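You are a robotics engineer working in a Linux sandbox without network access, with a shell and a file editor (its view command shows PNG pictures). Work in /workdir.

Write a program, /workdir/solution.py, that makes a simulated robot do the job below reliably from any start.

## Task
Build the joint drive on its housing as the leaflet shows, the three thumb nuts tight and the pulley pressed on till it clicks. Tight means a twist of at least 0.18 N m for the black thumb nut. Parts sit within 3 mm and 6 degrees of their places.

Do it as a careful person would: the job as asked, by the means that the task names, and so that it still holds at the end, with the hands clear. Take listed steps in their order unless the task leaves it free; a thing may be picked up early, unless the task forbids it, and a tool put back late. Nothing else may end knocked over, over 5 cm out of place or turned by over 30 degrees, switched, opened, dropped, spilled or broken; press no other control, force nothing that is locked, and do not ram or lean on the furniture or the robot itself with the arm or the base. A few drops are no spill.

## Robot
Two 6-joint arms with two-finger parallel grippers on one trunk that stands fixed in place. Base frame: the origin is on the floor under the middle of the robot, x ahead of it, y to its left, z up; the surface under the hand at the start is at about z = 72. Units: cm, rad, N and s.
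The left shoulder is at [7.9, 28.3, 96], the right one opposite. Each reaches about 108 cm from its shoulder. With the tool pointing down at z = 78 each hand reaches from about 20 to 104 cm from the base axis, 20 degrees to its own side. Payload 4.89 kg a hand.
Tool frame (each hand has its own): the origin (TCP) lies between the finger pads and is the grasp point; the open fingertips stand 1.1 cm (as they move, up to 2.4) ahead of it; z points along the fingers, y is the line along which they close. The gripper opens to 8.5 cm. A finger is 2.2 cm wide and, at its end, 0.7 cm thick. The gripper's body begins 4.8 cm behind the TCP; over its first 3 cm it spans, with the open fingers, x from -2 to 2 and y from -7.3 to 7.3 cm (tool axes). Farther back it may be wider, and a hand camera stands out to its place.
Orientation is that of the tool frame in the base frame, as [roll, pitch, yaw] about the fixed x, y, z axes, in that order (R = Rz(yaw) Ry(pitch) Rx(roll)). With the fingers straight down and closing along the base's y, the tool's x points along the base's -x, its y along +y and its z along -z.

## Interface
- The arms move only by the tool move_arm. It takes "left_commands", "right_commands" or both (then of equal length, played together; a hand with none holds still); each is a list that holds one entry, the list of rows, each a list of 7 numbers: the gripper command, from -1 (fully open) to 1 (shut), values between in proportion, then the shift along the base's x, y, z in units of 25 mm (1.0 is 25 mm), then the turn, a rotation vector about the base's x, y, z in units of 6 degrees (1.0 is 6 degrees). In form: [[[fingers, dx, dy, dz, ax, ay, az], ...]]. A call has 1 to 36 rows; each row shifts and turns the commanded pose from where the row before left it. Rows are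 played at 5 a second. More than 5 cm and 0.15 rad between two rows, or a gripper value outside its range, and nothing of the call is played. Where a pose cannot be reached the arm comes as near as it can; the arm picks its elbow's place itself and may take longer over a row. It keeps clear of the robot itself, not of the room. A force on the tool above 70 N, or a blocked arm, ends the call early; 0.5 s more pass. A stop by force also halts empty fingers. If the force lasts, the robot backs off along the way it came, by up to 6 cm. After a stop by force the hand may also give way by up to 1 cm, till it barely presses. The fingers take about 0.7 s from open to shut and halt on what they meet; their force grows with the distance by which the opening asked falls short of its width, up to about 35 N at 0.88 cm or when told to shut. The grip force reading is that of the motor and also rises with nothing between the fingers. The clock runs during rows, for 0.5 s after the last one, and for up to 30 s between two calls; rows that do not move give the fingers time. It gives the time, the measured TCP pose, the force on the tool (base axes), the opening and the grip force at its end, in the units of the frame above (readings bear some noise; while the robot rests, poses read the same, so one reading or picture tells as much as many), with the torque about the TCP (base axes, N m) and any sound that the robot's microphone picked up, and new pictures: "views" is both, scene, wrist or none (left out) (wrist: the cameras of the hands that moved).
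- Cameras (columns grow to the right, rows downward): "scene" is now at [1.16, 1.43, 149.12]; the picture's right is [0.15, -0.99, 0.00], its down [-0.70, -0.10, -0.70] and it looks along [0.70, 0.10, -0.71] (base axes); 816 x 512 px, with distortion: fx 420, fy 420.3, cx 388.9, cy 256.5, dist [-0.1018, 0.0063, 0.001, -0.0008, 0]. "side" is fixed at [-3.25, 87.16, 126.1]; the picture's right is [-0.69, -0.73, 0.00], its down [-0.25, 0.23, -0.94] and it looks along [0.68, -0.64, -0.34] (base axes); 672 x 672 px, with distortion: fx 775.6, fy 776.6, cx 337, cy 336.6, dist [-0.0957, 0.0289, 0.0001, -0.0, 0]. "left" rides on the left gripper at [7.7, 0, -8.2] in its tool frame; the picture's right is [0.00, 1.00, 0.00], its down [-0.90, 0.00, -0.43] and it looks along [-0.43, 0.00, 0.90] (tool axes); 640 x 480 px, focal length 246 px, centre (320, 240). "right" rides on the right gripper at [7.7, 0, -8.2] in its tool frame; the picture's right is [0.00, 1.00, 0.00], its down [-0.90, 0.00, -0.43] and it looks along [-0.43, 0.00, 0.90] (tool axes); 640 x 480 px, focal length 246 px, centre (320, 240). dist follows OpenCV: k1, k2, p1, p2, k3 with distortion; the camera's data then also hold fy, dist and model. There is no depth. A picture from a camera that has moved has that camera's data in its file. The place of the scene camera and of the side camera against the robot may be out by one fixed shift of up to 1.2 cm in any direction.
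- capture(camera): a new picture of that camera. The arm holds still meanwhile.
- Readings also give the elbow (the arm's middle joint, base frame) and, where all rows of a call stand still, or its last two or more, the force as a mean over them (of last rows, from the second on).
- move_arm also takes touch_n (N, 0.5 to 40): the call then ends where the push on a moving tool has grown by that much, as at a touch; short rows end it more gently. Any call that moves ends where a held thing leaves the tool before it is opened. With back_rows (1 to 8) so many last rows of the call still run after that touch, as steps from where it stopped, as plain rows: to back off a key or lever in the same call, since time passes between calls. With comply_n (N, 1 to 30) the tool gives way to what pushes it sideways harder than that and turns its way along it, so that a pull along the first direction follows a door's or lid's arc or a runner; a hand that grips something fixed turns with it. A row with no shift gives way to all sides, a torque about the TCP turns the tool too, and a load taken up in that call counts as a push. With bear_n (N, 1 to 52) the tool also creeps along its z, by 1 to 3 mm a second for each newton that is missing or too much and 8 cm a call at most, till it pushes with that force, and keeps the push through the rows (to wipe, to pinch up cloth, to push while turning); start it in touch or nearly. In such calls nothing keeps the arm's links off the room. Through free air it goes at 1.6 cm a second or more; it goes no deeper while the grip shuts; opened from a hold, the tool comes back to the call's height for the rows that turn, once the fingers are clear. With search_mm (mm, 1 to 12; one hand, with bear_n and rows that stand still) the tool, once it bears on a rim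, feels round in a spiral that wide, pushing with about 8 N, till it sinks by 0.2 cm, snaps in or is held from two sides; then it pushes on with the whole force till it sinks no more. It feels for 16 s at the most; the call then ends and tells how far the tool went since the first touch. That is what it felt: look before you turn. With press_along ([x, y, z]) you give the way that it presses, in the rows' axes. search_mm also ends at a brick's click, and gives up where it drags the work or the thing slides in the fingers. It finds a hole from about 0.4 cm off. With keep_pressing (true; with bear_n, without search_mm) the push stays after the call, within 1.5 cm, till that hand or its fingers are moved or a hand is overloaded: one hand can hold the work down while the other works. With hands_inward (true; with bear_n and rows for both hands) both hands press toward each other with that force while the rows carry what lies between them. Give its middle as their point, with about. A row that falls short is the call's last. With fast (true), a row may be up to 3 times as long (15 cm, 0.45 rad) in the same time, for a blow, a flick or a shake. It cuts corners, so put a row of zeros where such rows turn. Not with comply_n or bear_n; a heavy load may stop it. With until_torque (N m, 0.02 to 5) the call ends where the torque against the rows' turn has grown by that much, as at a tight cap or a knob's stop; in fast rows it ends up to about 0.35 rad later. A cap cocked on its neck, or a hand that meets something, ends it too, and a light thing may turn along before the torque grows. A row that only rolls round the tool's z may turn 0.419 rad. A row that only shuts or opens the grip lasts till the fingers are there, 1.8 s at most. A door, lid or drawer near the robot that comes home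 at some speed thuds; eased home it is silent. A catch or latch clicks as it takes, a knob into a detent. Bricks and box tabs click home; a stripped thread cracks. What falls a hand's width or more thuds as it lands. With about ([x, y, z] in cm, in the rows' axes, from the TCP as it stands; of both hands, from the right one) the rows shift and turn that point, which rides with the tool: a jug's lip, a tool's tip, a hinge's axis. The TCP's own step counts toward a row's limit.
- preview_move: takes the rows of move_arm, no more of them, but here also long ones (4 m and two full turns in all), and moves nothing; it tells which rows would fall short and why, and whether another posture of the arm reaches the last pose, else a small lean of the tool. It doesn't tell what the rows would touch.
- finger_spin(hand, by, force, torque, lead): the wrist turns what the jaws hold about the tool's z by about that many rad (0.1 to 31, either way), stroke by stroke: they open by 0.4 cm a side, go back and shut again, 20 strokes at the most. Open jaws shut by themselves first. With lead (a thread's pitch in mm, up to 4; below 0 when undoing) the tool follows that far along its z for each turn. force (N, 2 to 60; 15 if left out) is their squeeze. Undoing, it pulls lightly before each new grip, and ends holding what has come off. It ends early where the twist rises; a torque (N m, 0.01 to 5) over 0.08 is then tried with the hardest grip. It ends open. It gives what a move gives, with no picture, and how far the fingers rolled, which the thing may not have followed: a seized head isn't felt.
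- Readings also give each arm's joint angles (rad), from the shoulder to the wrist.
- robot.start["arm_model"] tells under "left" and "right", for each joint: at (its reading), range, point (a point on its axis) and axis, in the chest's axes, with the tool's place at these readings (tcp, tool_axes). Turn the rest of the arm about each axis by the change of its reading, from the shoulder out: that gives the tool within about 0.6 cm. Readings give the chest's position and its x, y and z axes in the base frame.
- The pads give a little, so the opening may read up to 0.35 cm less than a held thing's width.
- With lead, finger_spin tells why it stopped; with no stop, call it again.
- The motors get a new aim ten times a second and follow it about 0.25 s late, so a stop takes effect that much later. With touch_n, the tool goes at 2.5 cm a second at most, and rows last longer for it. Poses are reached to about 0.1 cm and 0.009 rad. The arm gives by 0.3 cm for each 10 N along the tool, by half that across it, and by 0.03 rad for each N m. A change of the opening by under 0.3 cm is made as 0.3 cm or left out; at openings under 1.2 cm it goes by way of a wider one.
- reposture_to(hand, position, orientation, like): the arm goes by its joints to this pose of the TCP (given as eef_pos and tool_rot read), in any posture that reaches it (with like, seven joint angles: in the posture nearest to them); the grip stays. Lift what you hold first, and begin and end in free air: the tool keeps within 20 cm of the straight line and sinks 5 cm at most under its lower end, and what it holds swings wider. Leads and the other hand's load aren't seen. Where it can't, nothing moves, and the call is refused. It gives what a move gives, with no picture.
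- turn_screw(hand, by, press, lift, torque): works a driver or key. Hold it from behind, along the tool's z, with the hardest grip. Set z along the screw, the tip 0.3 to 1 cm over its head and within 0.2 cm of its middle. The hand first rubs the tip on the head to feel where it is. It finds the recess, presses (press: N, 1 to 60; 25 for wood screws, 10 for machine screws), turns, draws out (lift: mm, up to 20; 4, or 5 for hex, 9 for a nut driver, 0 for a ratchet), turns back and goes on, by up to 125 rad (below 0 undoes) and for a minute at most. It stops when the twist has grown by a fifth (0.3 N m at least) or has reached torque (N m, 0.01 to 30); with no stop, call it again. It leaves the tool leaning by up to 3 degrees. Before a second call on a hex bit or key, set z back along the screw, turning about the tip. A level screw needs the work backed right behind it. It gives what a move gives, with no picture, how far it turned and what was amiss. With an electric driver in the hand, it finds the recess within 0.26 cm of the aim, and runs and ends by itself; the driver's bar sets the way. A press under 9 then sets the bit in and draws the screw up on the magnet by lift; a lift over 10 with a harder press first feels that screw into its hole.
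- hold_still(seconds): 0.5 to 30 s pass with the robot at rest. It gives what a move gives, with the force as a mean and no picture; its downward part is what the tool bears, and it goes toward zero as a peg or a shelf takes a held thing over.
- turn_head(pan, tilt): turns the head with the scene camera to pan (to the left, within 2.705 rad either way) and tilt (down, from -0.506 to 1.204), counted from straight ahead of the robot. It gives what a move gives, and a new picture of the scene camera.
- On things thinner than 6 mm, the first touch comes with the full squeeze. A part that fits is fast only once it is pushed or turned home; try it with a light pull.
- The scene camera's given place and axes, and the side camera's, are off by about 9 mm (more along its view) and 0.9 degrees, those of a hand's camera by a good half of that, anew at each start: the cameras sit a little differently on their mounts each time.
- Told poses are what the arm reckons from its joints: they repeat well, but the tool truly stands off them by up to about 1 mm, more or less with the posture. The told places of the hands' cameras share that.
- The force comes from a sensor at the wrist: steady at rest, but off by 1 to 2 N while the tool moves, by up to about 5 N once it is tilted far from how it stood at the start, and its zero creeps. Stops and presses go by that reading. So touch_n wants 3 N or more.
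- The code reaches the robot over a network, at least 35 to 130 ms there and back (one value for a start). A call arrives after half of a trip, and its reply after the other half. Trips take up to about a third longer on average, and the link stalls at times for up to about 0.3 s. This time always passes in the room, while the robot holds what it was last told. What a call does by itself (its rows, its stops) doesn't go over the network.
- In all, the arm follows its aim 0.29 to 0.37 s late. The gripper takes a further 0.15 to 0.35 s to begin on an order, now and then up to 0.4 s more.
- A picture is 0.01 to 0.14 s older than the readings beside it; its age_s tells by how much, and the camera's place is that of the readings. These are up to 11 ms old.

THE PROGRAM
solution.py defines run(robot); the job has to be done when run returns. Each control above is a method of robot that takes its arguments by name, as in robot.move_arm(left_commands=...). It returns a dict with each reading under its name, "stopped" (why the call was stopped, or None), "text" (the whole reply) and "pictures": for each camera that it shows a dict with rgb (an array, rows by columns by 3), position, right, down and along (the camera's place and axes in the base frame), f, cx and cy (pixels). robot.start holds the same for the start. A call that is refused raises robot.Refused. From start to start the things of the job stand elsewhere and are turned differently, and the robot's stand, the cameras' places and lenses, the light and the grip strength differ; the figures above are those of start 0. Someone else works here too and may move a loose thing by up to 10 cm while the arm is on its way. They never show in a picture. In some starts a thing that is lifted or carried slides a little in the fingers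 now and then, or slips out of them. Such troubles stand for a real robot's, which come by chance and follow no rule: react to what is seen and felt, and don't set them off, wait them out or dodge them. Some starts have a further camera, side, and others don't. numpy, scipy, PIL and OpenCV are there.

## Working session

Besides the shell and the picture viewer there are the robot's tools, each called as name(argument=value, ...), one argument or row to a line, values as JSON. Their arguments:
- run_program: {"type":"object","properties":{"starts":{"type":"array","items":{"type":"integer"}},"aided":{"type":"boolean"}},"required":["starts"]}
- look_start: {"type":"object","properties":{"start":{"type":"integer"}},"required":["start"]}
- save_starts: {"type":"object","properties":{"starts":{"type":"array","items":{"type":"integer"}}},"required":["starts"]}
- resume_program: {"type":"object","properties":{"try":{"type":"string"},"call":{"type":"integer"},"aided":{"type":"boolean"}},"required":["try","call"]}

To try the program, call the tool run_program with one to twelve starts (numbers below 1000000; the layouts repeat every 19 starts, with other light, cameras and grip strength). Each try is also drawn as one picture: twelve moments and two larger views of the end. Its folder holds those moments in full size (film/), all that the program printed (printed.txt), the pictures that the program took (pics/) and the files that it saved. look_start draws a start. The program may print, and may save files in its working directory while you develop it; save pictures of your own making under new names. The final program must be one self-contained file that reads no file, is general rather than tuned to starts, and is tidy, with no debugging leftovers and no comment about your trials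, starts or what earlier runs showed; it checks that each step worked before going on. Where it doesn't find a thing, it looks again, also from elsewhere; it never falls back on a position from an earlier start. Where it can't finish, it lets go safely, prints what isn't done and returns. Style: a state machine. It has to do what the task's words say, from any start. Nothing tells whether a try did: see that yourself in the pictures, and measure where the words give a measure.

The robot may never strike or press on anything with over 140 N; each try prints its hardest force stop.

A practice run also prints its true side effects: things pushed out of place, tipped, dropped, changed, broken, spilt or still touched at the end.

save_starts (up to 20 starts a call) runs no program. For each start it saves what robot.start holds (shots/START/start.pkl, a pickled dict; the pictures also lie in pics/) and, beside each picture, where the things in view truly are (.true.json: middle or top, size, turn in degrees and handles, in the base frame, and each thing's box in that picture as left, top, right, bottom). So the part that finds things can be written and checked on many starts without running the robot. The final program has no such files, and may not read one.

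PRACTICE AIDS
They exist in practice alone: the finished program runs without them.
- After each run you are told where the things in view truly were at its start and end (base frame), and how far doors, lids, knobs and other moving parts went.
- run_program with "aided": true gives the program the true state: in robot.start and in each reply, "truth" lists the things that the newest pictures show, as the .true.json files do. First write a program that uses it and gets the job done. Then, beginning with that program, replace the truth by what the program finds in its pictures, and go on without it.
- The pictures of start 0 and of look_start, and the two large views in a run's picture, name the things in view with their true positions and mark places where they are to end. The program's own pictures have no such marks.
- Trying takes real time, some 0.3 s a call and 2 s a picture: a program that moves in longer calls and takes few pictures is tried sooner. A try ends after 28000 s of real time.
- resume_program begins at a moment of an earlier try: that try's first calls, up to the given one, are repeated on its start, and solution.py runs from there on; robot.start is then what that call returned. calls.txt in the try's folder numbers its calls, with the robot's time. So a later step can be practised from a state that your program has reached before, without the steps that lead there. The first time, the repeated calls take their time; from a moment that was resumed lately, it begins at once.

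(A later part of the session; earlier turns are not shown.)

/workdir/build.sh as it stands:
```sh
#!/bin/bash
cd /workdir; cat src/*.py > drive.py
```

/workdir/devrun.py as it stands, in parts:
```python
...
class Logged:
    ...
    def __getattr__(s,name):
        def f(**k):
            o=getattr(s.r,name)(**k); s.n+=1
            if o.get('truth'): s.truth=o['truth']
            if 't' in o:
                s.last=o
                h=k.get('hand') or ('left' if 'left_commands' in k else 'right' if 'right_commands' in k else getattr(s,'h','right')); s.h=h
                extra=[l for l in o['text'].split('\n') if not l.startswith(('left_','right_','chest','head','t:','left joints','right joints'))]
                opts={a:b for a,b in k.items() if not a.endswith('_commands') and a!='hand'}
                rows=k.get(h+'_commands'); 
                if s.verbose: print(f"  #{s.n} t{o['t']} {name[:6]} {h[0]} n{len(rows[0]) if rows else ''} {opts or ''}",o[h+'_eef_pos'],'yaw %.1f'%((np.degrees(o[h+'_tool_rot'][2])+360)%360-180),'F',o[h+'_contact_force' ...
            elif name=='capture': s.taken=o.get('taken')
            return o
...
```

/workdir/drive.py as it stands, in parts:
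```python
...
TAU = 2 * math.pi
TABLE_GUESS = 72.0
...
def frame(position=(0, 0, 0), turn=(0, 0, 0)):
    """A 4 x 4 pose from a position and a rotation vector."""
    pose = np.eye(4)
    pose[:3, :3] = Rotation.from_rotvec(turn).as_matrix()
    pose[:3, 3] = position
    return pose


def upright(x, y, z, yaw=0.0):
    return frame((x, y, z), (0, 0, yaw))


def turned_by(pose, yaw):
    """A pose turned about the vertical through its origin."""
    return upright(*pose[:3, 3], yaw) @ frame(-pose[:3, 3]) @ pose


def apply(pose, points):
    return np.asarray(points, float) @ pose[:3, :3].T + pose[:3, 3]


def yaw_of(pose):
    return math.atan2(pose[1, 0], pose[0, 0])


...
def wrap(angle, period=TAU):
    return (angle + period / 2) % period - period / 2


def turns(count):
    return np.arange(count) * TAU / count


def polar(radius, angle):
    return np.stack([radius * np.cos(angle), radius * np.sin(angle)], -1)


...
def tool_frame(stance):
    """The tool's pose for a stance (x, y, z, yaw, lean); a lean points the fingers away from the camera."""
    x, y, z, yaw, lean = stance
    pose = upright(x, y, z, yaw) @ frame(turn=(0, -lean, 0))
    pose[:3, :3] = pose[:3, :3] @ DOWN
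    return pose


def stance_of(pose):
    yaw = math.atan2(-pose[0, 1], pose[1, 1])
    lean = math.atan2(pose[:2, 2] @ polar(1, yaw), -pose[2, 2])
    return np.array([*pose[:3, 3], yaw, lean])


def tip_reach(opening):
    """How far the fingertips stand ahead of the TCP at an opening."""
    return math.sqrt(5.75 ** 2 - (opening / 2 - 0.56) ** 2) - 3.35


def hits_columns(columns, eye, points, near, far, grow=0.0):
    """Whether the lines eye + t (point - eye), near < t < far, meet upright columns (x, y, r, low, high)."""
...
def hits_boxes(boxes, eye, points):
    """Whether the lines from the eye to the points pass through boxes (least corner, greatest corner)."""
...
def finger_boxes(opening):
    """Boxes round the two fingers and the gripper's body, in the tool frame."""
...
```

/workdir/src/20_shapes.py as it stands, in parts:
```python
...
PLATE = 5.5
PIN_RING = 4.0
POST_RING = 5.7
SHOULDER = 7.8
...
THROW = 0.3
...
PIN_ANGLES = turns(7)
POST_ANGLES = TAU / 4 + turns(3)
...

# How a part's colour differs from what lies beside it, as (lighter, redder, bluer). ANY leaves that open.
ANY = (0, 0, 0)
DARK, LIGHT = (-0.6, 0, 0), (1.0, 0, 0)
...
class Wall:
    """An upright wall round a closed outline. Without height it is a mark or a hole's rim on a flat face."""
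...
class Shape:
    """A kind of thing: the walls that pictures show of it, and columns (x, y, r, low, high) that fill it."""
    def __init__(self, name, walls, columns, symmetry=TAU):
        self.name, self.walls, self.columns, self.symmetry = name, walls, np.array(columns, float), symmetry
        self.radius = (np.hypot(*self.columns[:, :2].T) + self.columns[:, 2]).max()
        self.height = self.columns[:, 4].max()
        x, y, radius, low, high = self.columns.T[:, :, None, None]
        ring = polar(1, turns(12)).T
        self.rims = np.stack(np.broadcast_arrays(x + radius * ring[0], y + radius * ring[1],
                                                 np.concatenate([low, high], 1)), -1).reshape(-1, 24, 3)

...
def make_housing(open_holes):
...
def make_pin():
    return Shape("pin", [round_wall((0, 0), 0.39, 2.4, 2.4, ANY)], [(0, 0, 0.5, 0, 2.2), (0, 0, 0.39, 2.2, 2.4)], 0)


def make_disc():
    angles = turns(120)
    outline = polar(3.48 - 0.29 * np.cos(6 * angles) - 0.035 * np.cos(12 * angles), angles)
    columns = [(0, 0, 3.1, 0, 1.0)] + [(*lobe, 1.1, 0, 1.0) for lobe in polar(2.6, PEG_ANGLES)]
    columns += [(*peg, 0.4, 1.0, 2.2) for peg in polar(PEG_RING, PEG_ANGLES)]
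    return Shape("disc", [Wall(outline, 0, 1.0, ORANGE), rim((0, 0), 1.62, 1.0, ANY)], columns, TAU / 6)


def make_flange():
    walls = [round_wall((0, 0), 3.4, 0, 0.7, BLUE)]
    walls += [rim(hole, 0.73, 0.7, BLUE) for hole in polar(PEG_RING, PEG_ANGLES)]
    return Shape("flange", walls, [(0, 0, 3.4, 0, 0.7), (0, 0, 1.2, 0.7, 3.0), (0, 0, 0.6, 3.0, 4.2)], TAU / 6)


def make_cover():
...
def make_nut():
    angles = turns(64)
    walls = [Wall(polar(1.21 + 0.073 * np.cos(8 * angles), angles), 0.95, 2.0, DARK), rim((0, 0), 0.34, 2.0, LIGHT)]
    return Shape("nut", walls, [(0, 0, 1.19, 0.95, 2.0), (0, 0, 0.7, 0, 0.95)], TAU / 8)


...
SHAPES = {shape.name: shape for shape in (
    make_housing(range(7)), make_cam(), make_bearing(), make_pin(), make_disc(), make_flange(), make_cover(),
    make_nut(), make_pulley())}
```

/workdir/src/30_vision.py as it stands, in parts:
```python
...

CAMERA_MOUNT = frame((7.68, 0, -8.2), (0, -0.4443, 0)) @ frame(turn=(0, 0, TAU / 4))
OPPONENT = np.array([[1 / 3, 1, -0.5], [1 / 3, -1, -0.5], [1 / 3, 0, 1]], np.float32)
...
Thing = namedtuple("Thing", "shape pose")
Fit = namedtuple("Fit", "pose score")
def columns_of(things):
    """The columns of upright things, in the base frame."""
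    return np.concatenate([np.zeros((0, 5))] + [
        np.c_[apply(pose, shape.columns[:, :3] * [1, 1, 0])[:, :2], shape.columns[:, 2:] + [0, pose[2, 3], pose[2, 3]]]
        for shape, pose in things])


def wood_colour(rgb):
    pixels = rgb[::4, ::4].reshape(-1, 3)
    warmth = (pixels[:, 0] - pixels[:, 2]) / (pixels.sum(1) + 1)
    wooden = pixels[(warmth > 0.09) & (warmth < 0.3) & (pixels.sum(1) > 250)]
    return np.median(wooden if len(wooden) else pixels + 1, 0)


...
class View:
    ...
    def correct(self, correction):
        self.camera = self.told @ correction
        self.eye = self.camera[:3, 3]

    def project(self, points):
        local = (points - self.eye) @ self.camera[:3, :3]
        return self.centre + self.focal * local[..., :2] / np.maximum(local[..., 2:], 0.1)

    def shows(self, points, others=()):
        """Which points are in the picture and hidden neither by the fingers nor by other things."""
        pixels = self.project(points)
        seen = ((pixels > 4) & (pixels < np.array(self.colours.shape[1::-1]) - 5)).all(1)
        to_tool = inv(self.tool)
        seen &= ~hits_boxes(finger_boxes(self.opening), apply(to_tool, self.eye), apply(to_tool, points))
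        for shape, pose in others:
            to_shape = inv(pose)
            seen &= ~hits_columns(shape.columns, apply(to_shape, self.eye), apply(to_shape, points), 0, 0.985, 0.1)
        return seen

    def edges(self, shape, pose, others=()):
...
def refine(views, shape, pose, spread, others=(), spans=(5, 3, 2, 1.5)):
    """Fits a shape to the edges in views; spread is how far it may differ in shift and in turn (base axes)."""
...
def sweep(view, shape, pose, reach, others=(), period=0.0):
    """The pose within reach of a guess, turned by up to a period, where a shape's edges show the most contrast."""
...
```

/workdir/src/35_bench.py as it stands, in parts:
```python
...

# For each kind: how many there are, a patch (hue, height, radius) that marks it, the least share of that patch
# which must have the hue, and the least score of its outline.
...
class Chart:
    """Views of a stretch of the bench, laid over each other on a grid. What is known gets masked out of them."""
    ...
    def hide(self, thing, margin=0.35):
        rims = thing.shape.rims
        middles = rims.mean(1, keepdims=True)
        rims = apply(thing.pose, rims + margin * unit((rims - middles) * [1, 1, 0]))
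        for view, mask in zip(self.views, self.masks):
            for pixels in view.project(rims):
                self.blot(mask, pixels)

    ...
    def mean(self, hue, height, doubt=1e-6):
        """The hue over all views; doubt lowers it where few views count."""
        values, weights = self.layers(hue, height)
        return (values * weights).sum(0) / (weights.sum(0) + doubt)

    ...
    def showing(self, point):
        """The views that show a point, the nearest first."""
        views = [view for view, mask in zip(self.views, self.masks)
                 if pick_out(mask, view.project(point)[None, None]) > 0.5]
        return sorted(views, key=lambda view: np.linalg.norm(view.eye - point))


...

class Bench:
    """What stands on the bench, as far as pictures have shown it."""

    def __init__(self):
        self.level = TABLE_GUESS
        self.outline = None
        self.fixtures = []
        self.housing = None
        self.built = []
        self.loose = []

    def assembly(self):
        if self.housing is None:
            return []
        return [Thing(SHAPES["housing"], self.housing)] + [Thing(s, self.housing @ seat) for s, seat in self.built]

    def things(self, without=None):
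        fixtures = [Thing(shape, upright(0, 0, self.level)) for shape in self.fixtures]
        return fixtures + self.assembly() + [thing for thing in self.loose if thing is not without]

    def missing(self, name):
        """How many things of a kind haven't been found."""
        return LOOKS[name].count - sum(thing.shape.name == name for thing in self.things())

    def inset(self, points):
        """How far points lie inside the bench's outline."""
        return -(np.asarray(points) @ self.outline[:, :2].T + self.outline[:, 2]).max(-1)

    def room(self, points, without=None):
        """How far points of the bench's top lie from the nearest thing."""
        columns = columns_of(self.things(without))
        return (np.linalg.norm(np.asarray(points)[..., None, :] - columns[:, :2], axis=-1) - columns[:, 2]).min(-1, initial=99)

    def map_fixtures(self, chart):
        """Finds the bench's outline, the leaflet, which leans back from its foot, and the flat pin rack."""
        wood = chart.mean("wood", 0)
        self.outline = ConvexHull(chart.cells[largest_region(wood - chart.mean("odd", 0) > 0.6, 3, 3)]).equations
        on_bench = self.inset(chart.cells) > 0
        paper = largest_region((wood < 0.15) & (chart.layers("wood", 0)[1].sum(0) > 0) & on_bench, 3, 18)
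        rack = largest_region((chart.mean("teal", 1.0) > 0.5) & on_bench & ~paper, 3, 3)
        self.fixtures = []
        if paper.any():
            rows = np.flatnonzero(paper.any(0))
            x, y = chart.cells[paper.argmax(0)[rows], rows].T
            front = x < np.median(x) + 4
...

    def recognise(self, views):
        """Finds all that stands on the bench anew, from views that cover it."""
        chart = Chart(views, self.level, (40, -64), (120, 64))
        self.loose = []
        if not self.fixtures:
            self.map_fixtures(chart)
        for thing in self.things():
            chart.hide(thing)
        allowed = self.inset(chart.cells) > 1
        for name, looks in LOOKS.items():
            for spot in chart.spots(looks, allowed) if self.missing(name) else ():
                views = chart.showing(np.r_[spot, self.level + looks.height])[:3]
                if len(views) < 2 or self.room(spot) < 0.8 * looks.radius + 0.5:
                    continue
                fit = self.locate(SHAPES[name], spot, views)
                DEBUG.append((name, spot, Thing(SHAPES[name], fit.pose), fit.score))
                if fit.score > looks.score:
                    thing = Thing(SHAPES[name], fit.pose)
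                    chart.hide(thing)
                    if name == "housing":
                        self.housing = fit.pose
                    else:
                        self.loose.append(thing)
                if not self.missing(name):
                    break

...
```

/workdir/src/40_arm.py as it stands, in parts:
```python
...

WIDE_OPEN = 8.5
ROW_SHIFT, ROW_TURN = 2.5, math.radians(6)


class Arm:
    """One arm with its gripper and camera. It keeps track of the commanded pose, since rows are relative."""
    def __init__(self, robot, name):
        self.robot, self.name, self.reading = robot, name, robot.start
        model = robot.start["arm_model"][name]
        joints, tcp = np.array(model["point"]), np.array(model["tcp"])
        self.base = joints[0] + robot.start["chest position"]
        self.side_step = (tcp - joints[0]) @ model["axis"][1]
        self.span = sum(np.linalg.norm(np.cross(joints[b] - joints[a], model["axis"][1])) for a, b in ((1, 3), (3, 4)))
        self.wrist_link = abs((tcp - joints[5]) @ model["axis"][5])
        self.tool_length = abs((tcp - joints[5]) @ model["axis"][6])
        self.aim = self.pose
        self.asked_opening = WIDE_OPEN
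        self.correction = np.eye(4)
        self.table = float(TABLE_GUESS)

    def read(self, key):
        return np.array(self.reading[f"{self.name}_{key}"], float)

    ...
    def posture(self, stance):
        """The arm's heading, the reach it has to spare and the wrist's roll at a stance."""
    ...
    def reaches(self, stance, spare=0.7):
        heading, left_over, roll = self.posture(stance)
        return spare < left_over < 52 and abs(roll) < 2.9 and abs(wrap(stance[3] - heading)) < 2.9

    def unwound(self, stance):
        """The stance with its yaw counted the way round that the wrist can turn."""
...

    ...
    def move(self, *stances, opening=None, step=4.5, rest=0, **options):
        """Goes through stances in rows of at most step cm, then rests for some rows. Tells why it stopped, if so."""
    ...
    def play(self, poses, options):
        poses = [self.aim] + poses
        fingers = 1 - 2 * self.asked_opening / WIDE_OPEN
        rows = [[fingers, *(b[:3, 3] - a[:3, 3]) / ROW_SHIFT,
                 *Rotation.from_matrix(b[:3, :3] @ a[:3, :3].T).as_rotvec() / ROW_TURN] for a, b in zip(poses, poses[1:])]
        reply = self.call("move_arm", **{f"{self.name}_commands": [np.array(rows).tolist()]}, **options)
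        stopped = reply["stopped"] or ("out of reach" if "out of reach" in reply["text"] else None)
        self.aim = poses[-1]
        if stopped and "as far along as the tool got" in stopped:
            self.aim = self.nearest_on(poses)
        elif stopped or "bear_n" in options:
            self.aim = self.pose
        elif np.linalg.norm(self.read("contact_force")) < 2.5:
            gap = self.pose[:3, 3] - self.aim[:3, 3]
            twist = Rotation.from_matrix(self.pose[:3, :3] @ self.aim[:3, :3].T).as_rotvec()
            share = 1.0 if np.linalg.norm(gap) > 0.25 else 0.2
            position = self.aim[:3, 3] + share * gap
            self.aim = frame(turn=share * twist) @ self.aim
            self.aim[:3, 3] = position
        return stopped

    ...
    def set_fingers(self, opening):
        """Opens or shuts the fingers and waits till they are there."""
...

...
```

```bash
cd /workdir; python3 - <<'E'
s=open('src/30_vision.py').read()
s=s.replace('''        pixels = self.project(points)
        seen = ((pixels > 4) & (pixels < np.array(self.colours.shape[1::-1]) - 5)).all(1)
        to_tool = inv(self.tool)
        seen &= ~hits_boxes(finger_boxes(self.opening), apply(to_tool, self.eye), apply(to_tool, points))
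        for shape, pose in others:
            to_shape = inv(pose)
            seen &= ~hits_columns(shape.columns, apply(to_shape, self.eye), apply(to_shape, points), 0, 0.985, 0.1)
        return seen
''','''        pixels = self.project(points)
        inside = ((pixels > 4) & (pixels < np.array(self.colours.shape[1::-1]) - 5)).all(1)
        return inside & unhidden(self.tool, self.opening, self.eye, points, columns_of(others))
''')
s=s.replace('''def wood_colour''','''def unhidden(tool, opening, eye, points, columns):
    """Which points neither the fingers nor columns hide from a hand camera."""
    if len(points) == 0:
        return np.zeros(0, bool)
    corners = np.vstack([points, eye])[:, :2]
    reach = columns[:, 2:3] + 0.1
    near = ((columns[:, :2] + reach > corners.min(0)) & (columns[:, :2] - reach < corners.max(0))).all(1)
    to_tool = inv(tool)
    return ~(hits_boxes(finger_boxes(opening), apply(to_tool, eye), apply(to_tool, points))
             | hits_columns(columns[near], eye, points, 0, 0.985, 0.1))


def wood_colour''')
s=s.replace("frame((7.68, 0, -8.2)","frame((7.68, 0, -8.22)")
open('src/30_vision.py','w').write(s)

s=open('src/20_shapes.py').read()
s=s.replace('''def make_disc''','''def make_lying_pin():
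    corners = np.array([(1.2, -0.39), (1.2, 0.39), (1.0, 0.5), (-1.0, 0.5)])
    outline = np.concatenate([np.linspace(a, b, n, endpoint=False)
                              for a, b, n in zip(corners, np.r_[corners[1:], -corners[:1]], (6, 1, 12, 1))])
    shape = Shape("lying pin", [Wall(np.r_[outline, -outline], 0.5, 0.5, ANY)],
                  [(x, 0, 0.5, 0, 1.0) for x in (-0.7, 0, 0.7)], TAU / 2)
    shape.kind = "pin"
    shape.stands = [frame((1.2 * end, 0, 0.5), (0, -end * TAU / 4, 0)) for end in (-1, 1)]
    return shape


def make_disc''')
s=s.replace('''        self.radius = (np''','''        self.kind, self.stands = name, [np.eye(4)]
        self.radius = (np''')
s=s.replace("make_pin(), make_disc(), make_flange(), make_cover(),\n    make_nut()","make_pin(), make_lying_pin(), make_disc(), make_flange(),\n    make_cover(), make_nut()")
open('src/20_shapes.py','w').write(s)

s=open('src/35_bench.py').read()
a=s.index('class Bench'); b=s.index('    def inset')
s=s[:a]+'''class Bench:
    """What stands on the bench, as far as pictures have shown it."""

    def __init__(self):
        self.level = TABLE_GUESS
        self.outline = None
        self.fixtures = []
        self.housing = None
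        self.built = []
        self.loose = []

    def mounted(self):
        return [Thing(shape, self.housing @ seat) for shape, seat in self.built]

    def things(self, without=None):
        things = [Thing(shape, upright(0, 0, self.level)) for shape in self.fixtures] + self.loose + self.mounted()
        if self.housing is not None:
            things.append(Thing(SHAPES["housing"], self.housing))
        return [thing for thing in things if without is None or thing.pose is not without.pose]

    def replace(self, old, new):
        """Notes that a thing now stands elsewhere, or, without a new one, that it's no longer loose."""
        if new is not None and new.shape.kind == "housing":
            self.housing = new.pose
        else:
            self.loose = [thing for thing in self.loose if thing is not old] + ([new] if new else [])

    def missing(self, kind):
        """How many things of a kind haven't been found."""
        return COUNTS.get(kind, 1) - sum(thing.shape.kind == kind for thing in self.things())

    def open_places(self, kind):
        """The places on the housing that still wait for a part of a kind."""
        taken = [seat[:2, 3] for shape, seat in self.built if shape.kind == kind]
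        return [place for place in PLACES[kind] if all(np.linalg.norm(place[:2] - spot) > 1 for spot in taken)]

'''+s[b:]
a=s.index('    def recognise'); 
s=s[:a]+'''    def chart(self, views):
        chart = Chart(views, self.level, (40, -64), (120, 64))
        self.map_fixtures(chart)
        return chart

    def spot_housing(self, views):
        """Finds the housing roughly, in views from cameras that aren't calibrated yet."""
        chart, shape = self.chart(views), SHAPES["housing"]
        for spot in chart.spots(LOOKS["housing"], self.inset(chart.cells) > 4):
            for view in chart.showing(np.r_[spot, self.level + PLATE])[:2]:
                pose = sweep(view, shape, upright(*spot, self.level), 2.5, period=TAU)
                fit = refine([view], shape, pose, (2, 2, 1, 0.02, 0.02, 0.3))
                if fit.score > LOOKS["housing"].score:
                    return upright(*fit.pose[:2, 3], self.level, yaw_of(fit.pose))
        return None

    def follow_housing(self, views, extra=()):
        """Fits the housing near its last known pose, and farther off if it isn't there. Tells whether it was found."""
        holes = [k for k, hole in enumerate(PLACES["pin"]) if any(hole is place for place in self.open_places("pin"))]
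        shape = make_housing(holes)
        for reach in (0, 2, 12):
            pose = upright(*self.housing[:2, 3], self.level, yaw_of(self.housing))
            if reach:
                pose = sweep(views[0], shape, pose, reach, extra)
            for spans in ((5, 3), (2, 1.5)):
                others = [Thing(part, pose @ seat) for part, seat in self.built] + list(extra)
                pose, score = refine(views, shape, pose, (1, 1, 0.05, 0, 0, 0.2), others, spans)
            DEBUG.append(("housing", reach, pose, score))
            if score > 0.45:
                self.housing = pose
                return True
        return False

    def recognise(self, views):
        """Finds all that stands on the bench anew, from views that cover it."""
        chart = self.chart(views)
        self.loose = []
        if self.housing is not None and not self.follow_housing(chart.showing(self.housing[:3, 3] + [0, 0, PLATE])[:3]):
            self.housing = self.housing if self.built else None
        for thing in self.things():
            chart.hide(thing)
        allowed = self.inset(chart.cells) > 1
        for name, looks in LOOKS.items():
            shape = SHAPES[name]
            for spot in chart.spots(looks, allowed) if self.missing(shape.kind) else ():
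                views = chart.showing(np.r_[spot, self.level + looks.height])[:3]
                if len(views) < 2 or self.room(spot) < 0.8 * looks.radius + 0.5:
                    continue
                fit = self.locate(Thing(shape, upright(*spot, self.level)), views)
                DEBUG.append((name, spot, fit.pose, fit.score))
                if fit.score > looks.score:
                    self.replace(None, Thing(shape, fit.pose))
                    chart.hide(Thing(shape, fit.pose))
                if not self.missing(shape.kind):
                    break

    def locate(self, thing, views):
        """Fits a thing that stands on the bench near its supposed place, however it is turned."""
        shape, others = thing.shape, self.things(thing)
        pose = sweep(views[0], shape, thing.pose, 0.5 + 0.25 * shape.radius, others, shape.symmetry)
        return refine(views, shape, pose, (1, 1, 0, 0, 0, 0.3), others, spans=(3, 2, 1.5))

    def still_there(self, view, thing):
        """Whether a view leaves no doubt that a thing stands where it did."""
        others = self.things(thing)
        if view.shows(apply(thing.pose, thing.shape.rims.reshape(-1, 3)), others).mean() < 0.9:
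            return True
        fit = refine([view], thing.shape, thing.pose, (0.3, 0.3, 0, 0, 0, 0.1), others, spans=(4, 2, 1.5))
        DEBUG.append(("still " + thing.shape.name, thing.pose[:2, 3], fit.pose, fit.score))
        return fit.score > 0.2


DEBUG = []
'''
a=s.index('# For each kind: how many'); b=s.index('CELL =')
s=s[:a]+'''# For each shape: a patch (hue, height, radius) that marks it, the least share of that patch which must have the
# hue, and the least score of its outline.
Looks = namedtuple("Looks", "hue height radius share score")
LOOKS = {
    "housing": Looks("dark", PLATE, 4.6, 0.55, 0.5),
    "cover": Looks("white", 0.8, 2.6, 0.3, 0.55),
    "disc": Looks("orange", 1.0, 3.3, 0.3, 0.45),
    "flange": Looks("blue", 0.7, 3.2, 0.3, 0.45),
    "pulley": Looks("red", 1.2, 1.7, 0.35, 0.3),
    "nut": Looks("dark", 1.6, 1.1, 0.4, 0.45),
    "cam": Looks("brass", 0.8, 0.9, 0.4, 0.3),
    "bearing": Looks("odd", 0.9, 1.5, 0.45, 0.25),
    "pin": Looks("odd", 2.3, 0.3, 0.4, 0.5),
    "lying pin": Looks("odd", 0.5, 0.5, 0.35, 0.45),
}
'''+s[b:]
open('src/35_bench.py','w').write(s)

s=open('src/20_shapes.py').read()
s=s.replace('''
# How a part's colour''','''
# The parts in the leaflet's order, and the places of their feet on the housing. A nut's is where its thread starts.
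PLACES = {
    "cam": [np.array([THROW, 0, PLATE])],
    "bearing": [np.array([THROW, 0, PLATE])],
    "pin": [np.r_[hole, 4.7] for hole in polar(PIN_RING, PIN_ANGLES)],
    "disc": [np.array([THROW, 0, PLATE])],
    "flange": [np.array([0, 0, 6.5])],
    "cover": [np.array([0, 0, SHOULDER])],
    "nut": [np.r_[stud, 8.9] for stud in polar(POST_RING, POST_ANGLES)],
    "pulley": [np.array([0, 0, 9.5])],
}
COUNTS = {kind: len(places) for kind, places in PLACES.items()}
NUT_SEAT, NUT_PITCH = 8.35, 0.1

# How a part's colour''')
open('src/20_shapes.py','w').write(s)

s=open('src/40_arm.py').read()
s=s.replace('''        self.table = float(TABLE_GUESS)
''','''        self.side = math.copysign(1, self.base[1])
        self.parking = np.array([52, 45 * self.side, 100, 0, 0])
''')
s=s.replace('''        heading, left_over, roll = self.posture(stance)
        return spare < left_over < 52 and abs(roll) < 2.9 and abs(wrap(stance[3] - heading)) < 2.9
''','''        """Whether the arm can take a stance, well clear of the other hand at its parking place."""
        heading, left_over, roll = self.posture(stance)
        return (spare < left_over < 52 and max(abs(roll), abs(wrap(stance[3] - heading))) < WRIST_RANGE
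                and np.linalg.norm(stance[:2] - self.parking[:2] * [1, -1]) > 27)
''')
s=s.replace("WIDE_OPEN = 8.5\n","WIDE_OPEN = 8.5\nWRIST_RANGE = 2.9\n")
open('src/40_arm.py','w').write(s)
E
cat > src/50_plan.py <<'E'


# ---------------------------------------------------------------- planning

# How a shape is held: across which width, with the fingertips how far above its foot, at which yaws against its own,
# and how far ahead of its middle the fingers may close.
Grip = namedtuple("Grip", "width height yaws offsets")
GRIPS = {
    "housing": Grip(0.8, 5.7, turns(4), (0,)),
    "cam": Grip(1.92, 0.2, turns(24), (0,)),
    "bearing": Grip(3.2, 0.2, turns(24), (0,)),
    "pin": Grip(1.0, 1.4, turns(24), (0, 0.3, -0.3, 0.45, -0.45)),
    "lying pin": Grip(1.0, 0.15, turns(2), (0.7, -0.7)),
    "disc": Grip(5.4, 1.6, turns(6), (0,)),
    "flange": Grip(2.4, 1.5, turns(24), (0,)),
    "cover": Grip(3.8, 0.75, turns(24), (0,)),
    "nut": Grip(2.4, 0.9, turns(8) + TAU / 16, (0,)),
    "pulley": Grip(3.6, 0.2, turns(24), (0,)),
}
RELEASE = 0.8
HOLDER_TIP = (0.98, 0, 2.26)

Grasp = namedtuple("Grasp", "merit stance opening in_hand")
Placing = namedtuple("Placing", "merit stance target")
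Transfer = namedtuple("Transfer", "merit arm grasp direct")
Bracing = namedtuple("Bracing", "merit worker least_yaw most_yaw holder stance")


def best_of(options):
    return max(options, key=lambda option: option.merit, default=None)


def gripper_balls(opening):
    """Balls (x, y, z, r) that fill the gripper, in the tool frame."""
    half, tip = opening / 2, tip_reach(opening)
    side = [(x, half + 0.33, tip - back, 0.33) for back in (0.33, 1.2, 2.4) for x in np.linspace(-0.75, 0.75, 5)]
    side += [(x, half + 0.75, tip - back, 0.5) for back in (1.2, 2.3, 3.4) for x in (-0.5, 0, 0.5)]
    side += [(0, half + 1.5, tip - 5.7, 1.8), (0, 2.5, -6.8, 2.0), (0, 3.8 + 0.35 * half, -6.8, 2.0)]
    middle = [(0, 0, -6.8, 2.0), (0, 0, -12, 3.8), (0, 0, -18, 4.5), (0, 0, -25, 5.5),
              (-3.3, 0, -10.2, 2.1), (5.0, 0, -11, 2.3), (8.1, 0, -10, 2.3)]
    return np.r_[side, np.array(side) * [1, -1, 1, 1], middle]


def load_balls(shape, in_hand):
    """Balls that stand for a held thing, in the tool frame."""
    x, y, radius, low, _ = shape.columns.T
    return np.c_[apply(in_hand, np.c_[x, y, low + radius]), radius]


def placed(balls, stance):
    return np.c_[apply(tool_frame(stance), balls[:, :3]), balls[:, 3]]


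def gaps(balls, columns):
    """The sideways and the upward gap between each ball and each column that is near."""
    columns = columns[np.linalg.norm(columns[:, :2] - balls[0, :2], axis=1) < 32]
    sideways = np.linalg.norm(balls[:, None, :2] - columns[:, :2], axis=-1) - balls[:, 3:] - columns[:, 2]
    return sideways, (balls[:, 2] - balls[:, 3])[:, None] - columns[:, 4]


def stance_for(target, in_hand):
    """The stance that brings a held thing to a pose."""
    stance = stance_of(target @ inv(in_hand))
    stance[:3] += target[:3, 3] - apply(tool_frame(stance), in_hand[:3, 3])
    return stance


def grasp_stance(thing, yaw, lean=0.0, offset=0.0):
    """The stance in which the fingers close on a thing; when they lean, their lower corners do."""
    grip = GRIPS[thing.shape.name]
    corner = 0.45 * np.clip(lean / 0.35, -1, 1)
    height = grip.height + 0.4 + (0.7 - abs(corner)) * abs(math.sin(lean))
    stance = np.array([0, 0, 0, yaw, lean])
    stance[:3] = (thing.pose[:3, 3] + np.r_[polar(offset, yaw), height]
                  - apply(tool_frame(stance), (corner, 0, tip_reach(grip.width) - 0.4)))
    return stance


def raised(stance, height):
    return stance + [0, 0, height, 0, 0]


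class Planner:
    """Chooses arms, stances and routes that keep clear of what stands on the bench."""

    def __init__(self, bench, arms):
        self.bench, self.arms = bench, arms

    def clearance(self, stance, openings, columns):
        """The gripper's least sideways gap at a stance; below zero if it would meet something or the bench."""
        balls = placed(np.concatenate([gripper_balls(opening) for opening in openings]), stance)
        if (balls[:, 2] - 1.2 * balls[:, 3]).min() < self.bench.level:
            return -1.0
        sideways, upward = gaps(balls, columns)
        return sideways[upward < 0.3 * balls[:, 3:]].min(initial=9.0)

    def safe_height(self, stance, balls, columns, floor):
        """The least height of the TCP at which all balls stay above a floor and above what is near them."""
        balls = placed(balls, stance)
        sideways, upward = gaps(balls, columns)
        over_floor = (balls[:, 2] - balls[:, 3]).min() - self.bench.level - floor
        return stance[2] - min(over_floor, upward[sideways < 1.5].min(initial=99) - 0.9)

    def route(self, arm, goal, balls, columns, floor):
        """Stances that lead up, over whatever is in the way, and down to a goal."""
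        start, goal = arm.unwound(arm.stance), arm.unwound(goal)
        leg = goal - start
        count = math.ceil(max(np.linalg.norm(leg[:2]) / 3.5, np.linalg.norm(leg[3:]) / 0.135, 0.1))
        path = np.linspace(start, goal, count + 1)
        needed = np.array([self.safe_height(stance, balls, columns, floor) for stance in path])
        needed[[0, -1]] = np.maximum(needed[[0, -1]], (start[2], goal[2]))
        apart = np.abs(np.arange(count + 1)[:, None] - np.arange(count + 1))
        path[:, 2] = (needed - 2.8 * np.maximum(apart - 1, 0)).max(1)
        return [*path, goal]

    def viewpoint(self, arm, thing):
        """A stance from which the camera sees a thing from near and from straight above, as far as possible."""
        shape, spot = thing.shape, thing.pose[:3, 3]
        columns, hiding = columns_of(self.bench.things()), columns_of(self.bench.things(thing))
        points, balls = apply(thing.pose, shape.rims[:, 12::3].reshape(-1, 3)), gripper_balls(WIDE_OPEN)
        heading = arm.posture(np.r_[spot, 0, 0])[0]
        options = []
        for turn, ahead, lean in itertools.product(np.linspace(-1.5, 1.5, 7), (7.7, 4, 0, -4, -8, -12), (0, 0.3)):
            stance = np.r_[spot[:2] + polar(ahead, heading + turn), spot[2], heading + turn, lean]
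            stance[2] = self.safe_height(stance, balls, columns, spot[2] - self.bench.level + 5.5 + 0.4 * shape.radius)
            if arm.reaches(stance):
                tool = tool_frame(stance)
                eye = apply(tool, CAMERA_MOUNT[:3, 3])
                seen = unhidden(tool, WIDE_OPEN, eye, points, hiding).mean()
                cost = np.linalg.norm(eye - spot) + np.linalg.norm(eye[:2] - spot[:2]) + 2 * abs(turn)
                options.append(Placing(40 * seen - cost, stance, None))
        return best_of(options)

    def grasps(self, thing, leans):
        """The ways to close the fingers on a thing without meeting anything else."""
        shape, grip = thing.shape, GRIPS[thing.shape.name]
        columns = columns_of(self.bench.things(thing))
        for turn, lean, offset in itertools.product(grip.yaws, leans, grip.offsets):
            stance = grasp_stance(thing, yaw_of(thing.pose) + turn, lean, offset)
            if not any(arm.reaches(stance) for arm in self.arms):
                continue
            pose = thing.pose if shape.symmetry else turned_by(thing.pose, turn)
            for play in (1.8, 1.0):
                clear = self.clearance(stance, (grip.width, grip.width + play), columns)
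                if clear > 0.2:
                    merit = min(clear, 1.2) + 0.5 * play - 0.6 * abs(offset) - 2 * abs(lean)
                    for stand in shape.stands:
                        yield Grasp(merit, stance, grip.width + play, inv(tool_frame(stance)) @ pose @ stand)

    def seatings(self, thing, in_hand):
        """The ways to bring a held part to a free seat on the housing without meeting anything else."""
        kind, width = thing.shape.kind, GRIPS[thing.shape.name].width
        columns = columns_of(self.bench.things(thing))
        keyed = thing.shape.symmetry and kind != "nut"
        yaws = turns(round(TAU / thing.shape.symmetry) if keyed else 28)
        options = []
        for place, yaw in itertools.product(self.bench.open_places(kind), yaws):
            stance = stance_for(self.bench.housing @ upright(*place, yaw), in_hand)
            clear = self.clearance(stance, (width, width + RELEASE), columns)
            if clear > 0:
                options.append(Placing(4 * min(clear, 0.6), stance, upright(*place, yaw)))
        return options

    def for_arm(self, arm, options, from_yaw=None):
        """The options that an arm can reach, marked down for how far its wrist has to turn."""
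        for option in options:
            if arm.reaches(option.stance) and arm.reaches(raised(option.stance, 7)):
                heading, spare, _ = arm.posture(option.stance)
                yaw = arm.unwound(option.stance)[3]
                turning = 0.15 * abs(yaw - heading) + (0 if from_yaw is None else 0.08 * abs(yaw - from_yaw))
                yield option._replace(merit=option.merit - turning + 0.15 * min(spare, 3))

    def transfer(self, thing, preferred=None):
        """How to take a thing: straight to its seat if one arm can, else so that it can be set down within reach."""
        options, seatings = [], {}
        if thing.shape.name in PLACES:
            grasps = list(self.grasps(thing, (0,)))
            for arm in self.arms:
                for grasp in self.for_arm(arm, grasps):
                    key = tuple(grasp.in_hand.round(2).ravel())
                    if key not in seatings:
                        seatings[key] = self.seatings(thing, grasp.in_hand)
                    if (arm, key) not in seatings:
                        seatings[arm, key] = best_of(self.for_arm(arm, seatings[key]))
                    if seatings[arm, key]:
                        merit = grasp.merit + seatings[arm, key].merit + 0.6 * (arm is preferred)
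                        options.append(Transfer(merit, arm, grasp, True))
        if not options:
            lying = thing.shape.name != thing.shape.kind
            grasps = list(self.grasps(thing, (-0.96, -0.79, 0.61) if lying else np.arange(0, 0.8, 0.125)))
            grasps = [grasp for grasp in grasps if -1 < stance_for(np.eye(4), grasp.in_hand)[4] < 0.8]
            for arm in self.arms:
                for grasp in sorted(self.for_arm(arm, grasps), key=lambda grasp: -grasp.merit)[:6]:
                    if self.staging(arm, thing, grasp.in_hand):
                        options.append(Transfer(grasp.merit + 0.6 * (arm is preferred), arm, grasp, False))
                        break
        return best_of(options)

    def workable(self, spots, limit=90.5):
        """Whether a housing at these spots has its middle in reach of both arms and each stud in reach of one."""
        bases = np.array([arm.base[:2] for arm in self.arms])
        middles = np.linalg.norm(spots[..., None, :] - bases, axis=-1)
        studs = np.linalg.norm((spots[..., None, :] + polar(POST_RING, turns(12)))[..., None, :] - bases, axis=-1)
        return (middles.max(-1) < limit) & (studs.min(-1).max(-1) < limit + 0.7) & (middles.min(-1) > 58)

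    def staging(self, arm, thing, in_hand):
        """Where to stand a held thing on the bench so that both arms can get at it."""
        shape, bench = SHAPES[thing.shape.kind], self.bench
        spots = np.mgrid[50:88:1.5, -30:30.1:1.5].reshape(2, -1).T
        spots = spots[self.workable(spots, 88) & (bench.inset(spots) > shape.radius + 5)]
        room = bench.room(spots, thing) - shape.radius
        merits = np.minimum(room, 4.5) - 0.06 * np.linalg.norm(spots - thing.pose[:2, 3], axis=1)
        if shape.kind != "housing":
            merits -= 0.4 * np.maximum(14 + shape.radius - np.linalg.norm(spots - bench.housing[:2, 3], axis=1), 0)
        columns, width = columns_of(bench.things(thing)), GRIPS[thing.shape.name].width
        for k in [k for k in np.argsort(-merits) if room[k] > 0.8][:12]:
            options = []
            for yaw in turns(16):
                target = upright(*spots[k], bench.level, yaw)
                stance = stance_for(target, in_hand)
                clear = self.clearance(stance, (width, width + RELEASE), columns)
                if clear > 0.4:
                    options.append(Placing(min(clear, 1.5), stance, target))
            choice = best_of(self.for_arm(arm, options))
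            if choice:
                return choice
        return None

    def bracing(self, nut):
        """How one hand holds the drive down by another nut, and through which yaws the other can turn this one."""
        others = [thing for thing in self.bench.mounted() if thing.shape.kind == "nut"
                  and np.linalg.norm(thing.pose[:2, 3] - nut.pose[:2, 3]) > 1]
        columns, options = columns_of(self.bench.things()), []
        for (worker, holder), other, swing in itertools.product(
                (self.arms, self.arms[::-1]), others, np.radians(np.arange(30, 121, 15))):
            stance = np.array([0, 0, 0, -holder.side * swing, TAU / 8])
            stance[:3] = apply(other.pose, (0, 0, other.shape.height)) - apply(tool_frame(stance), HOLDER_TIP)
            if not holder.reaches(stance) or not holder.reaches(raised(stance, 4)):
                continue
            if self.clearance(raised(stance, 0.5), (0,), columns) < 0.3:
                continue
            holding = placed(gripper_balls(0), stance)
            heading = worker.posture(grasp_stance(nut, 0.0))[0]
            yaws, spaces = heading + np.linspace(-2.7, 2.7, 28), []
            for yaw in yaws:
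                turning = placed(gripper_balls(3.5), grasp_stance(nut, yaw))
                apart = np.linalg.norm(turning[:, None, :3] - holding[:, :3], axis=-1) - turning[:, 3:] - holding[:, 3]
                spaces.append(apart.min() if worker.reaches(grasp_stance(nut, yaw), 0.4) else -1)
            for first in range(len(yaws) - 16):
                space = min(spaces[first:first + 17])
                if space > 1.5:
                    merit = min(space, 5) - 1.5 * abs(swing - 1.3) - 0.2 * abs(yaws[first + 8] - heading)
                    options.append(Bracing(merit, worker, yaws[first], yaws[first + 16], holder, stance))
        return best_of(options)
E
cat > src/60_job.py <<'E'


# ---------------------------------------------------------------- the job

SURVEY_SPOTS = ((66, 33), (66, 11), (86, 11), (86, 33))
SURVEY_SHIFTS = ((0, 0, 0), (-5, 5, -3), (2, -6, -3), (-3, 9, 2))
CALIBRATION_TURNS = ((0, 0, 1), (1.3, 0, 1), (-1.3, 0, 1), (0, 0.7, 2))
TRIAL_TWISTS = {"cam": (6, -6, 12, -12, 18, -18), "disc": (4, -4), "flange": (4, -4), "cover": (1.5, -1.5)}
SEATED_WITHIN = {"nut": 0.13, "pulley": 0.45}
FLAT = TAU / 8
FREE_SPIN = 5.2 * TAU
SNUG, TIGHT, TIGHT_ENOUGH = 0.1, 0.4, 0.28
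MOST_SETBACKS = 10


class Job:
    """The assembly as a state machine. Each state is a method that returns the next state."""

    def __init__(self, robot):
        self.robot = robot
        self.arms = [Arm(robot, "left"), Arm(robot, "right")]
        self.bench = Bench()
        self.planner = Planner(self.bench, self.arms)
        self.arm = None
        self.views = []
        self.calibrated = False
        self.surveys = 0
        self.setbacks = 0
        self.doubted_neighbours = False
        self.thing = None
        self.plan = None
        self.in_hand = None
        self.seat = None
        self.misses = 0
        self.tightened = 0

    def run(self):
        state = self.survey
        while state:
            try:
                state = state()
            except self.robot.Refused as refusal:
                for arm in self.arms:
                    arm.aim = arm.pose
                state = None if state == self.give_up else self.setback(f"a call was refused: {refusal}", self.recover)

    def setback(self, reason, state):
        """Notes what went wrong and goes on with a state, unless too much has gone wrong in this step."""
        print(f"setback: {reason}")
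        self.setbacks += 1
        return state if self.setbacks <= MOST_SETBACKS else self.give_up

    def steps_left(self):
        """The kinds of the parts still to mount, in the leaflet's order."""
        return [kind for kind, count in COUNTS.items() for _ in range(count)][len(self.bench.built):]

    # ------------------------------------------------------------ moves

    def travel(self, arm, goal, opening=None, floor=5.5):
        """Takes a hand, with what it holds, over the things on the bench to a stance. Tells whether it got there."""
        balls = [gripper_balls(arm.opening), gripper_balls(opening or arm.opening)]
        holding = self.in_hand is not None and arm is self.arm
        if holding:
            balls.append(load_balls(SHAPES[self.thing.shape.kind], self.in_hand))
        columns = columns_of(self.bench.things(self.thing if holding else None))
        route = self.planner.route(arm, goal, np.concatenate(balls), columns, floor)
        if arm.move(*route, opening=opening, step=4.7, rest=1) == "out of reach":
            arm.move(goal, rest=1)
        return np.linalg.norm(arm.pose[:3, 3] - goal[:3]) < 0.5

    def park(self, arm):
        if np.linalg.norm(arm.stance[:3] - arm.parking[:3]) > 1:
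            self.travel(arm, arm.parking, floor=13)

    def use(self, arm):
        """Makes an arm the working one and gets the other out of its way."""
        for other in self.arms:
            if other is not arm:
                self.park(other)
        self.arm = arm

    def let_go(self, arm, rise):
        arm.set_fingers(max(arm.opening, 0.5) + RELEASE)
        arm.move(raised(arm.stance, rise), step=1.2, rest=1)
        self.in_hand = None

    def holds(self):
        return abs(self.arm.opening - GRIPS[self.thing.shape.name].width + 0.1) < 0.4

    def measure_hold(self, view, rough):
        """The held part's pose in the hand by a view, starting from a rough pose in the base frame."""
        fit = refine([view], self.thing.shape, rough, (0.3, 0.3, 0.02, 0, 0, 0.15), spans=(4, 2, 1.5))
        DEBUG.append(("held " + self.thing.shape.name, (inv(view.tool) @ rough)[:3, 3], inv(view.tool) @ fit.pose, fit.score))
        return Fit(inv(view.tool) @ fit.pose, fit.score)

    def lower(self, stance, start):
        """Feels down to a stance from some height above it. Tells how far above it the hand has come to rest."""
        self.arm.move(raised(stance, start), step=1.5, rest=1)
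        self.arm.move(raised(stance, -0.35), step=0.2, touch_n=5)
        return self.arm.pose[2, 3] - stance[2]

    def stroke(self, arm, yaw, torque, pace=0.39):
        """Screws the held nut down till the tool has a yaw. Tells whether the twist rose before that."""
        start = arm.unwound(arm.stance)
        angles = np.linspace(0, start[3] - yaw, 1 + math.ceil((start[3] - yaw) / pace))[1:]
        poses = [tool_frame(start - [0, 0, NUT_PITCH * angle / TAU, angle, 0]) for angle in angles]
        return bool(poses) and bool(arm.play(poses, {"until_torque": torque}))

    def regrip(self, arm, most_yaw):
        """Opens round a nut, turns back by as many of its flats as a yaw allows and shuts again."""
        arm.set_fingers(GRIPS["nut"].width + 1)
        start = arm.unwound(arm.stance)
        back = FLAT * math.floor((most_yaw - start[3]) / FLAT + 0.02)
        if back > 0:
            arm.play([tool_frame(start + [0, 0, 0, angle, 0])
                      for angle in np.linspace(0, back, 1 + math.ceil(back / 0.4))[1:]], {})
        arm.set_fingers(0)

    # ------------------------------------------------------------ states: finding things

    def survey(self):
        """Looks over the whole bench with both hand cameras, from other places each time."""
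        dx, dy, dz = SURVEY_SHIFTS[self.surveys % len(SURVEY_SHIFTS)]
        self.surveys += 1
        self.views = []
        for arm in sorted(self.arms, key=lambda arm: arm is not self.arm):
            if self.arm:
                self.use(arm)
            for x, y in SURVEY_SPOTS:
                self.travel(arm, np.array([x + dx, arm.side * (y + dy), self.bench.level + 26 + dz, 0, 0]), WIDE_OPEN, 13)
                self.views.append((arm, arm.look()))
            self.arm = arm
        return self.recognise if self.calibrated else self.calibrate

    def calibrate(self):
        """Learns how each camera sits on its mount, and the bench's height, from views of the housing."""
        bench, shape = self.bench, SHAPES["housing"]
        bench.housing = bench.spot_housing([view for _, view in self.views])
        if bench.housing is None:
            return self.setback("the housing wasn't found", self.survey)
        levels = []
        for arm in sorted(self.arms, key=lambda arm: arm is not self.arm):
            self.use(arm)
            out = bench.housing[:2, 3] - arm.base[:2]
            middle = arm.base[:2] + out * min(1, 89 / np.linalg.norm(out))
            heading = arm.posture(np.r_[middle, bench.level + 14, 0, 0])[0]
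            views, fits = [], []
            for turn, lean, back in CALIBRATION_TURNS:
                stance = np.r_[middle - polar(back, heading + turn), bench.level + 14, heading + turn, lean]
                self.travel(arm, stance, WIDE_OPEN, 10)
                views.append(arm.look())
                rough = sweep(views[-1], shape, bench.housing, 2.5)
                fits.append(refine(views[-1:], shape, rough, (2, 2, 1, 0.02, 0.02, 0.3)))
            arm.correction, pose, error = calibrate(views, [fit.pose for fit in fits])
            DEBUG.append(("calibration", np.array([fit.score for fit in fits]), pose, error))
            if min(fit.score for fit in fits) < 0.4 or error > 0.4:
                arm.correction = np.eye(4)
                return self.setback("the views of the housing don't agree", self.survey)
            bench.housing = pose
            levels.append(pose[2, 3])
        bench.level = np.mean(levels)
        self.calibrated = True
        return self.recognise

    def recognise(self):
        for arm, view in self.views:
            view.correct(arm.correction)
        self.bench.recognise([view for _, view in self.views])
        missing = [kind for kind in ("housing", *COUNTS) if self.bench.missing(kind)]
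        if missing and (missing[0] == "housing" or self.setbacks < 2):
            return self.setback(f"not found: {', '.join(missing)}", self.survey)
        return self.choose

    def choose(self):
        """Picks the next step, and the part and the arm for it."""
        bench, steps = self.bench, self.steps_left()
        if "nut" not in steps and self.tightened < COUNTS["nut"]:
            return self.tighten
        if not steps:
            return self.finish
        if not bench.built and not self.planner.workable(bench.housing[:2, 3]):
            things = [Thing(SHAPES["housing"], bench.housing)]
        else:
            things = [thing for thing in bench.loose if thing.shape.kind == steps[0]]
        hand = self.arm.stance[:2] if self.arm else bench.housing[:2, 3]
        side = self.arm.side if self.arm else 0
        for thing in sorted(things, key=lambda thing: np.linalg.norm(thing.pose[:2, 3] - hand) - side * thing.pose[1, 3]):
            self.thing, self.plan = thing, self.planner.transfer(thing, self.arm)
            if self.plan:
                return self.look
        return self.setback(f"no {steps[0]} was found that can be taken", self.survey)

    def look(self):
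        """Looks at the chosen thing from near, and at what stands round it."""
        bench, arm, name = self.bench, self.plan.arm, self.thing.shape.name
        self.use(arm)
        viewpoint = self.planner.viewpoint(arm, self.thing)
        if not viewpoint or not self.travel(arm, viewpoint.stance, WIDE_OPEN):
            return self.setback(f"no view of the {name}", self.survey)
        view = arm.look()
        fit = bench.locate(self.thing, [view])
        DEBUG.append(("top " + name, self.thing.pose[:2, 3], fit.pose, fit.score))
        if fit.score < 0.5:
            return self.setback(f"the {name} isn't where it was", self.survey)
        old, self.thing = self.thing, Thing(self.thing.shape, fit.pose)
        bench.replace(old, self.thing)
        near = [thing for thing in bench.loose if 0 < np.linalg.norm(thing.pose[:2, 3] - fit.pose[:2, 3]) < 16]
        if not self.doubted_neighbours and not all(bench.still_there(view, thing) for thing in near):
            self.doubted_neighbours = True
            return self.setback(f"something near the {name} has moved", self.survey)
        self.plan = self.planner.transfer(self.thing, arm)
        if not self.plan:
            return self.setback(f"the {name} can't be taken", self.survey)
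        return self.pick if self.plan.arm is arm else self.look

    # ------------------------------------------------------------ states: moving parts

    def pick(self):
        arm, grasp, shape = self.arm, self.plan.grasp, self.thing.shape
        above = shape.height - GRIPS[shape.name].height + 1.2
        if not self.travel(arm, raised(grasp.stance, above), grasp.opening):
            return self.setback(f"the hand didn't get to the {shape.name}", self.recover)
        arm.move(grasp.stance, step=0.5, touch_n=6)
        if arm.pose[2, 3] > grasp.stance[2] + 0.25:
            arm.move(raised(arm.stance, above), step=1.2)
            return self.setback(f"the fingers met something at the {shape.name}", self.survey)
        arm.set_fingers(0)
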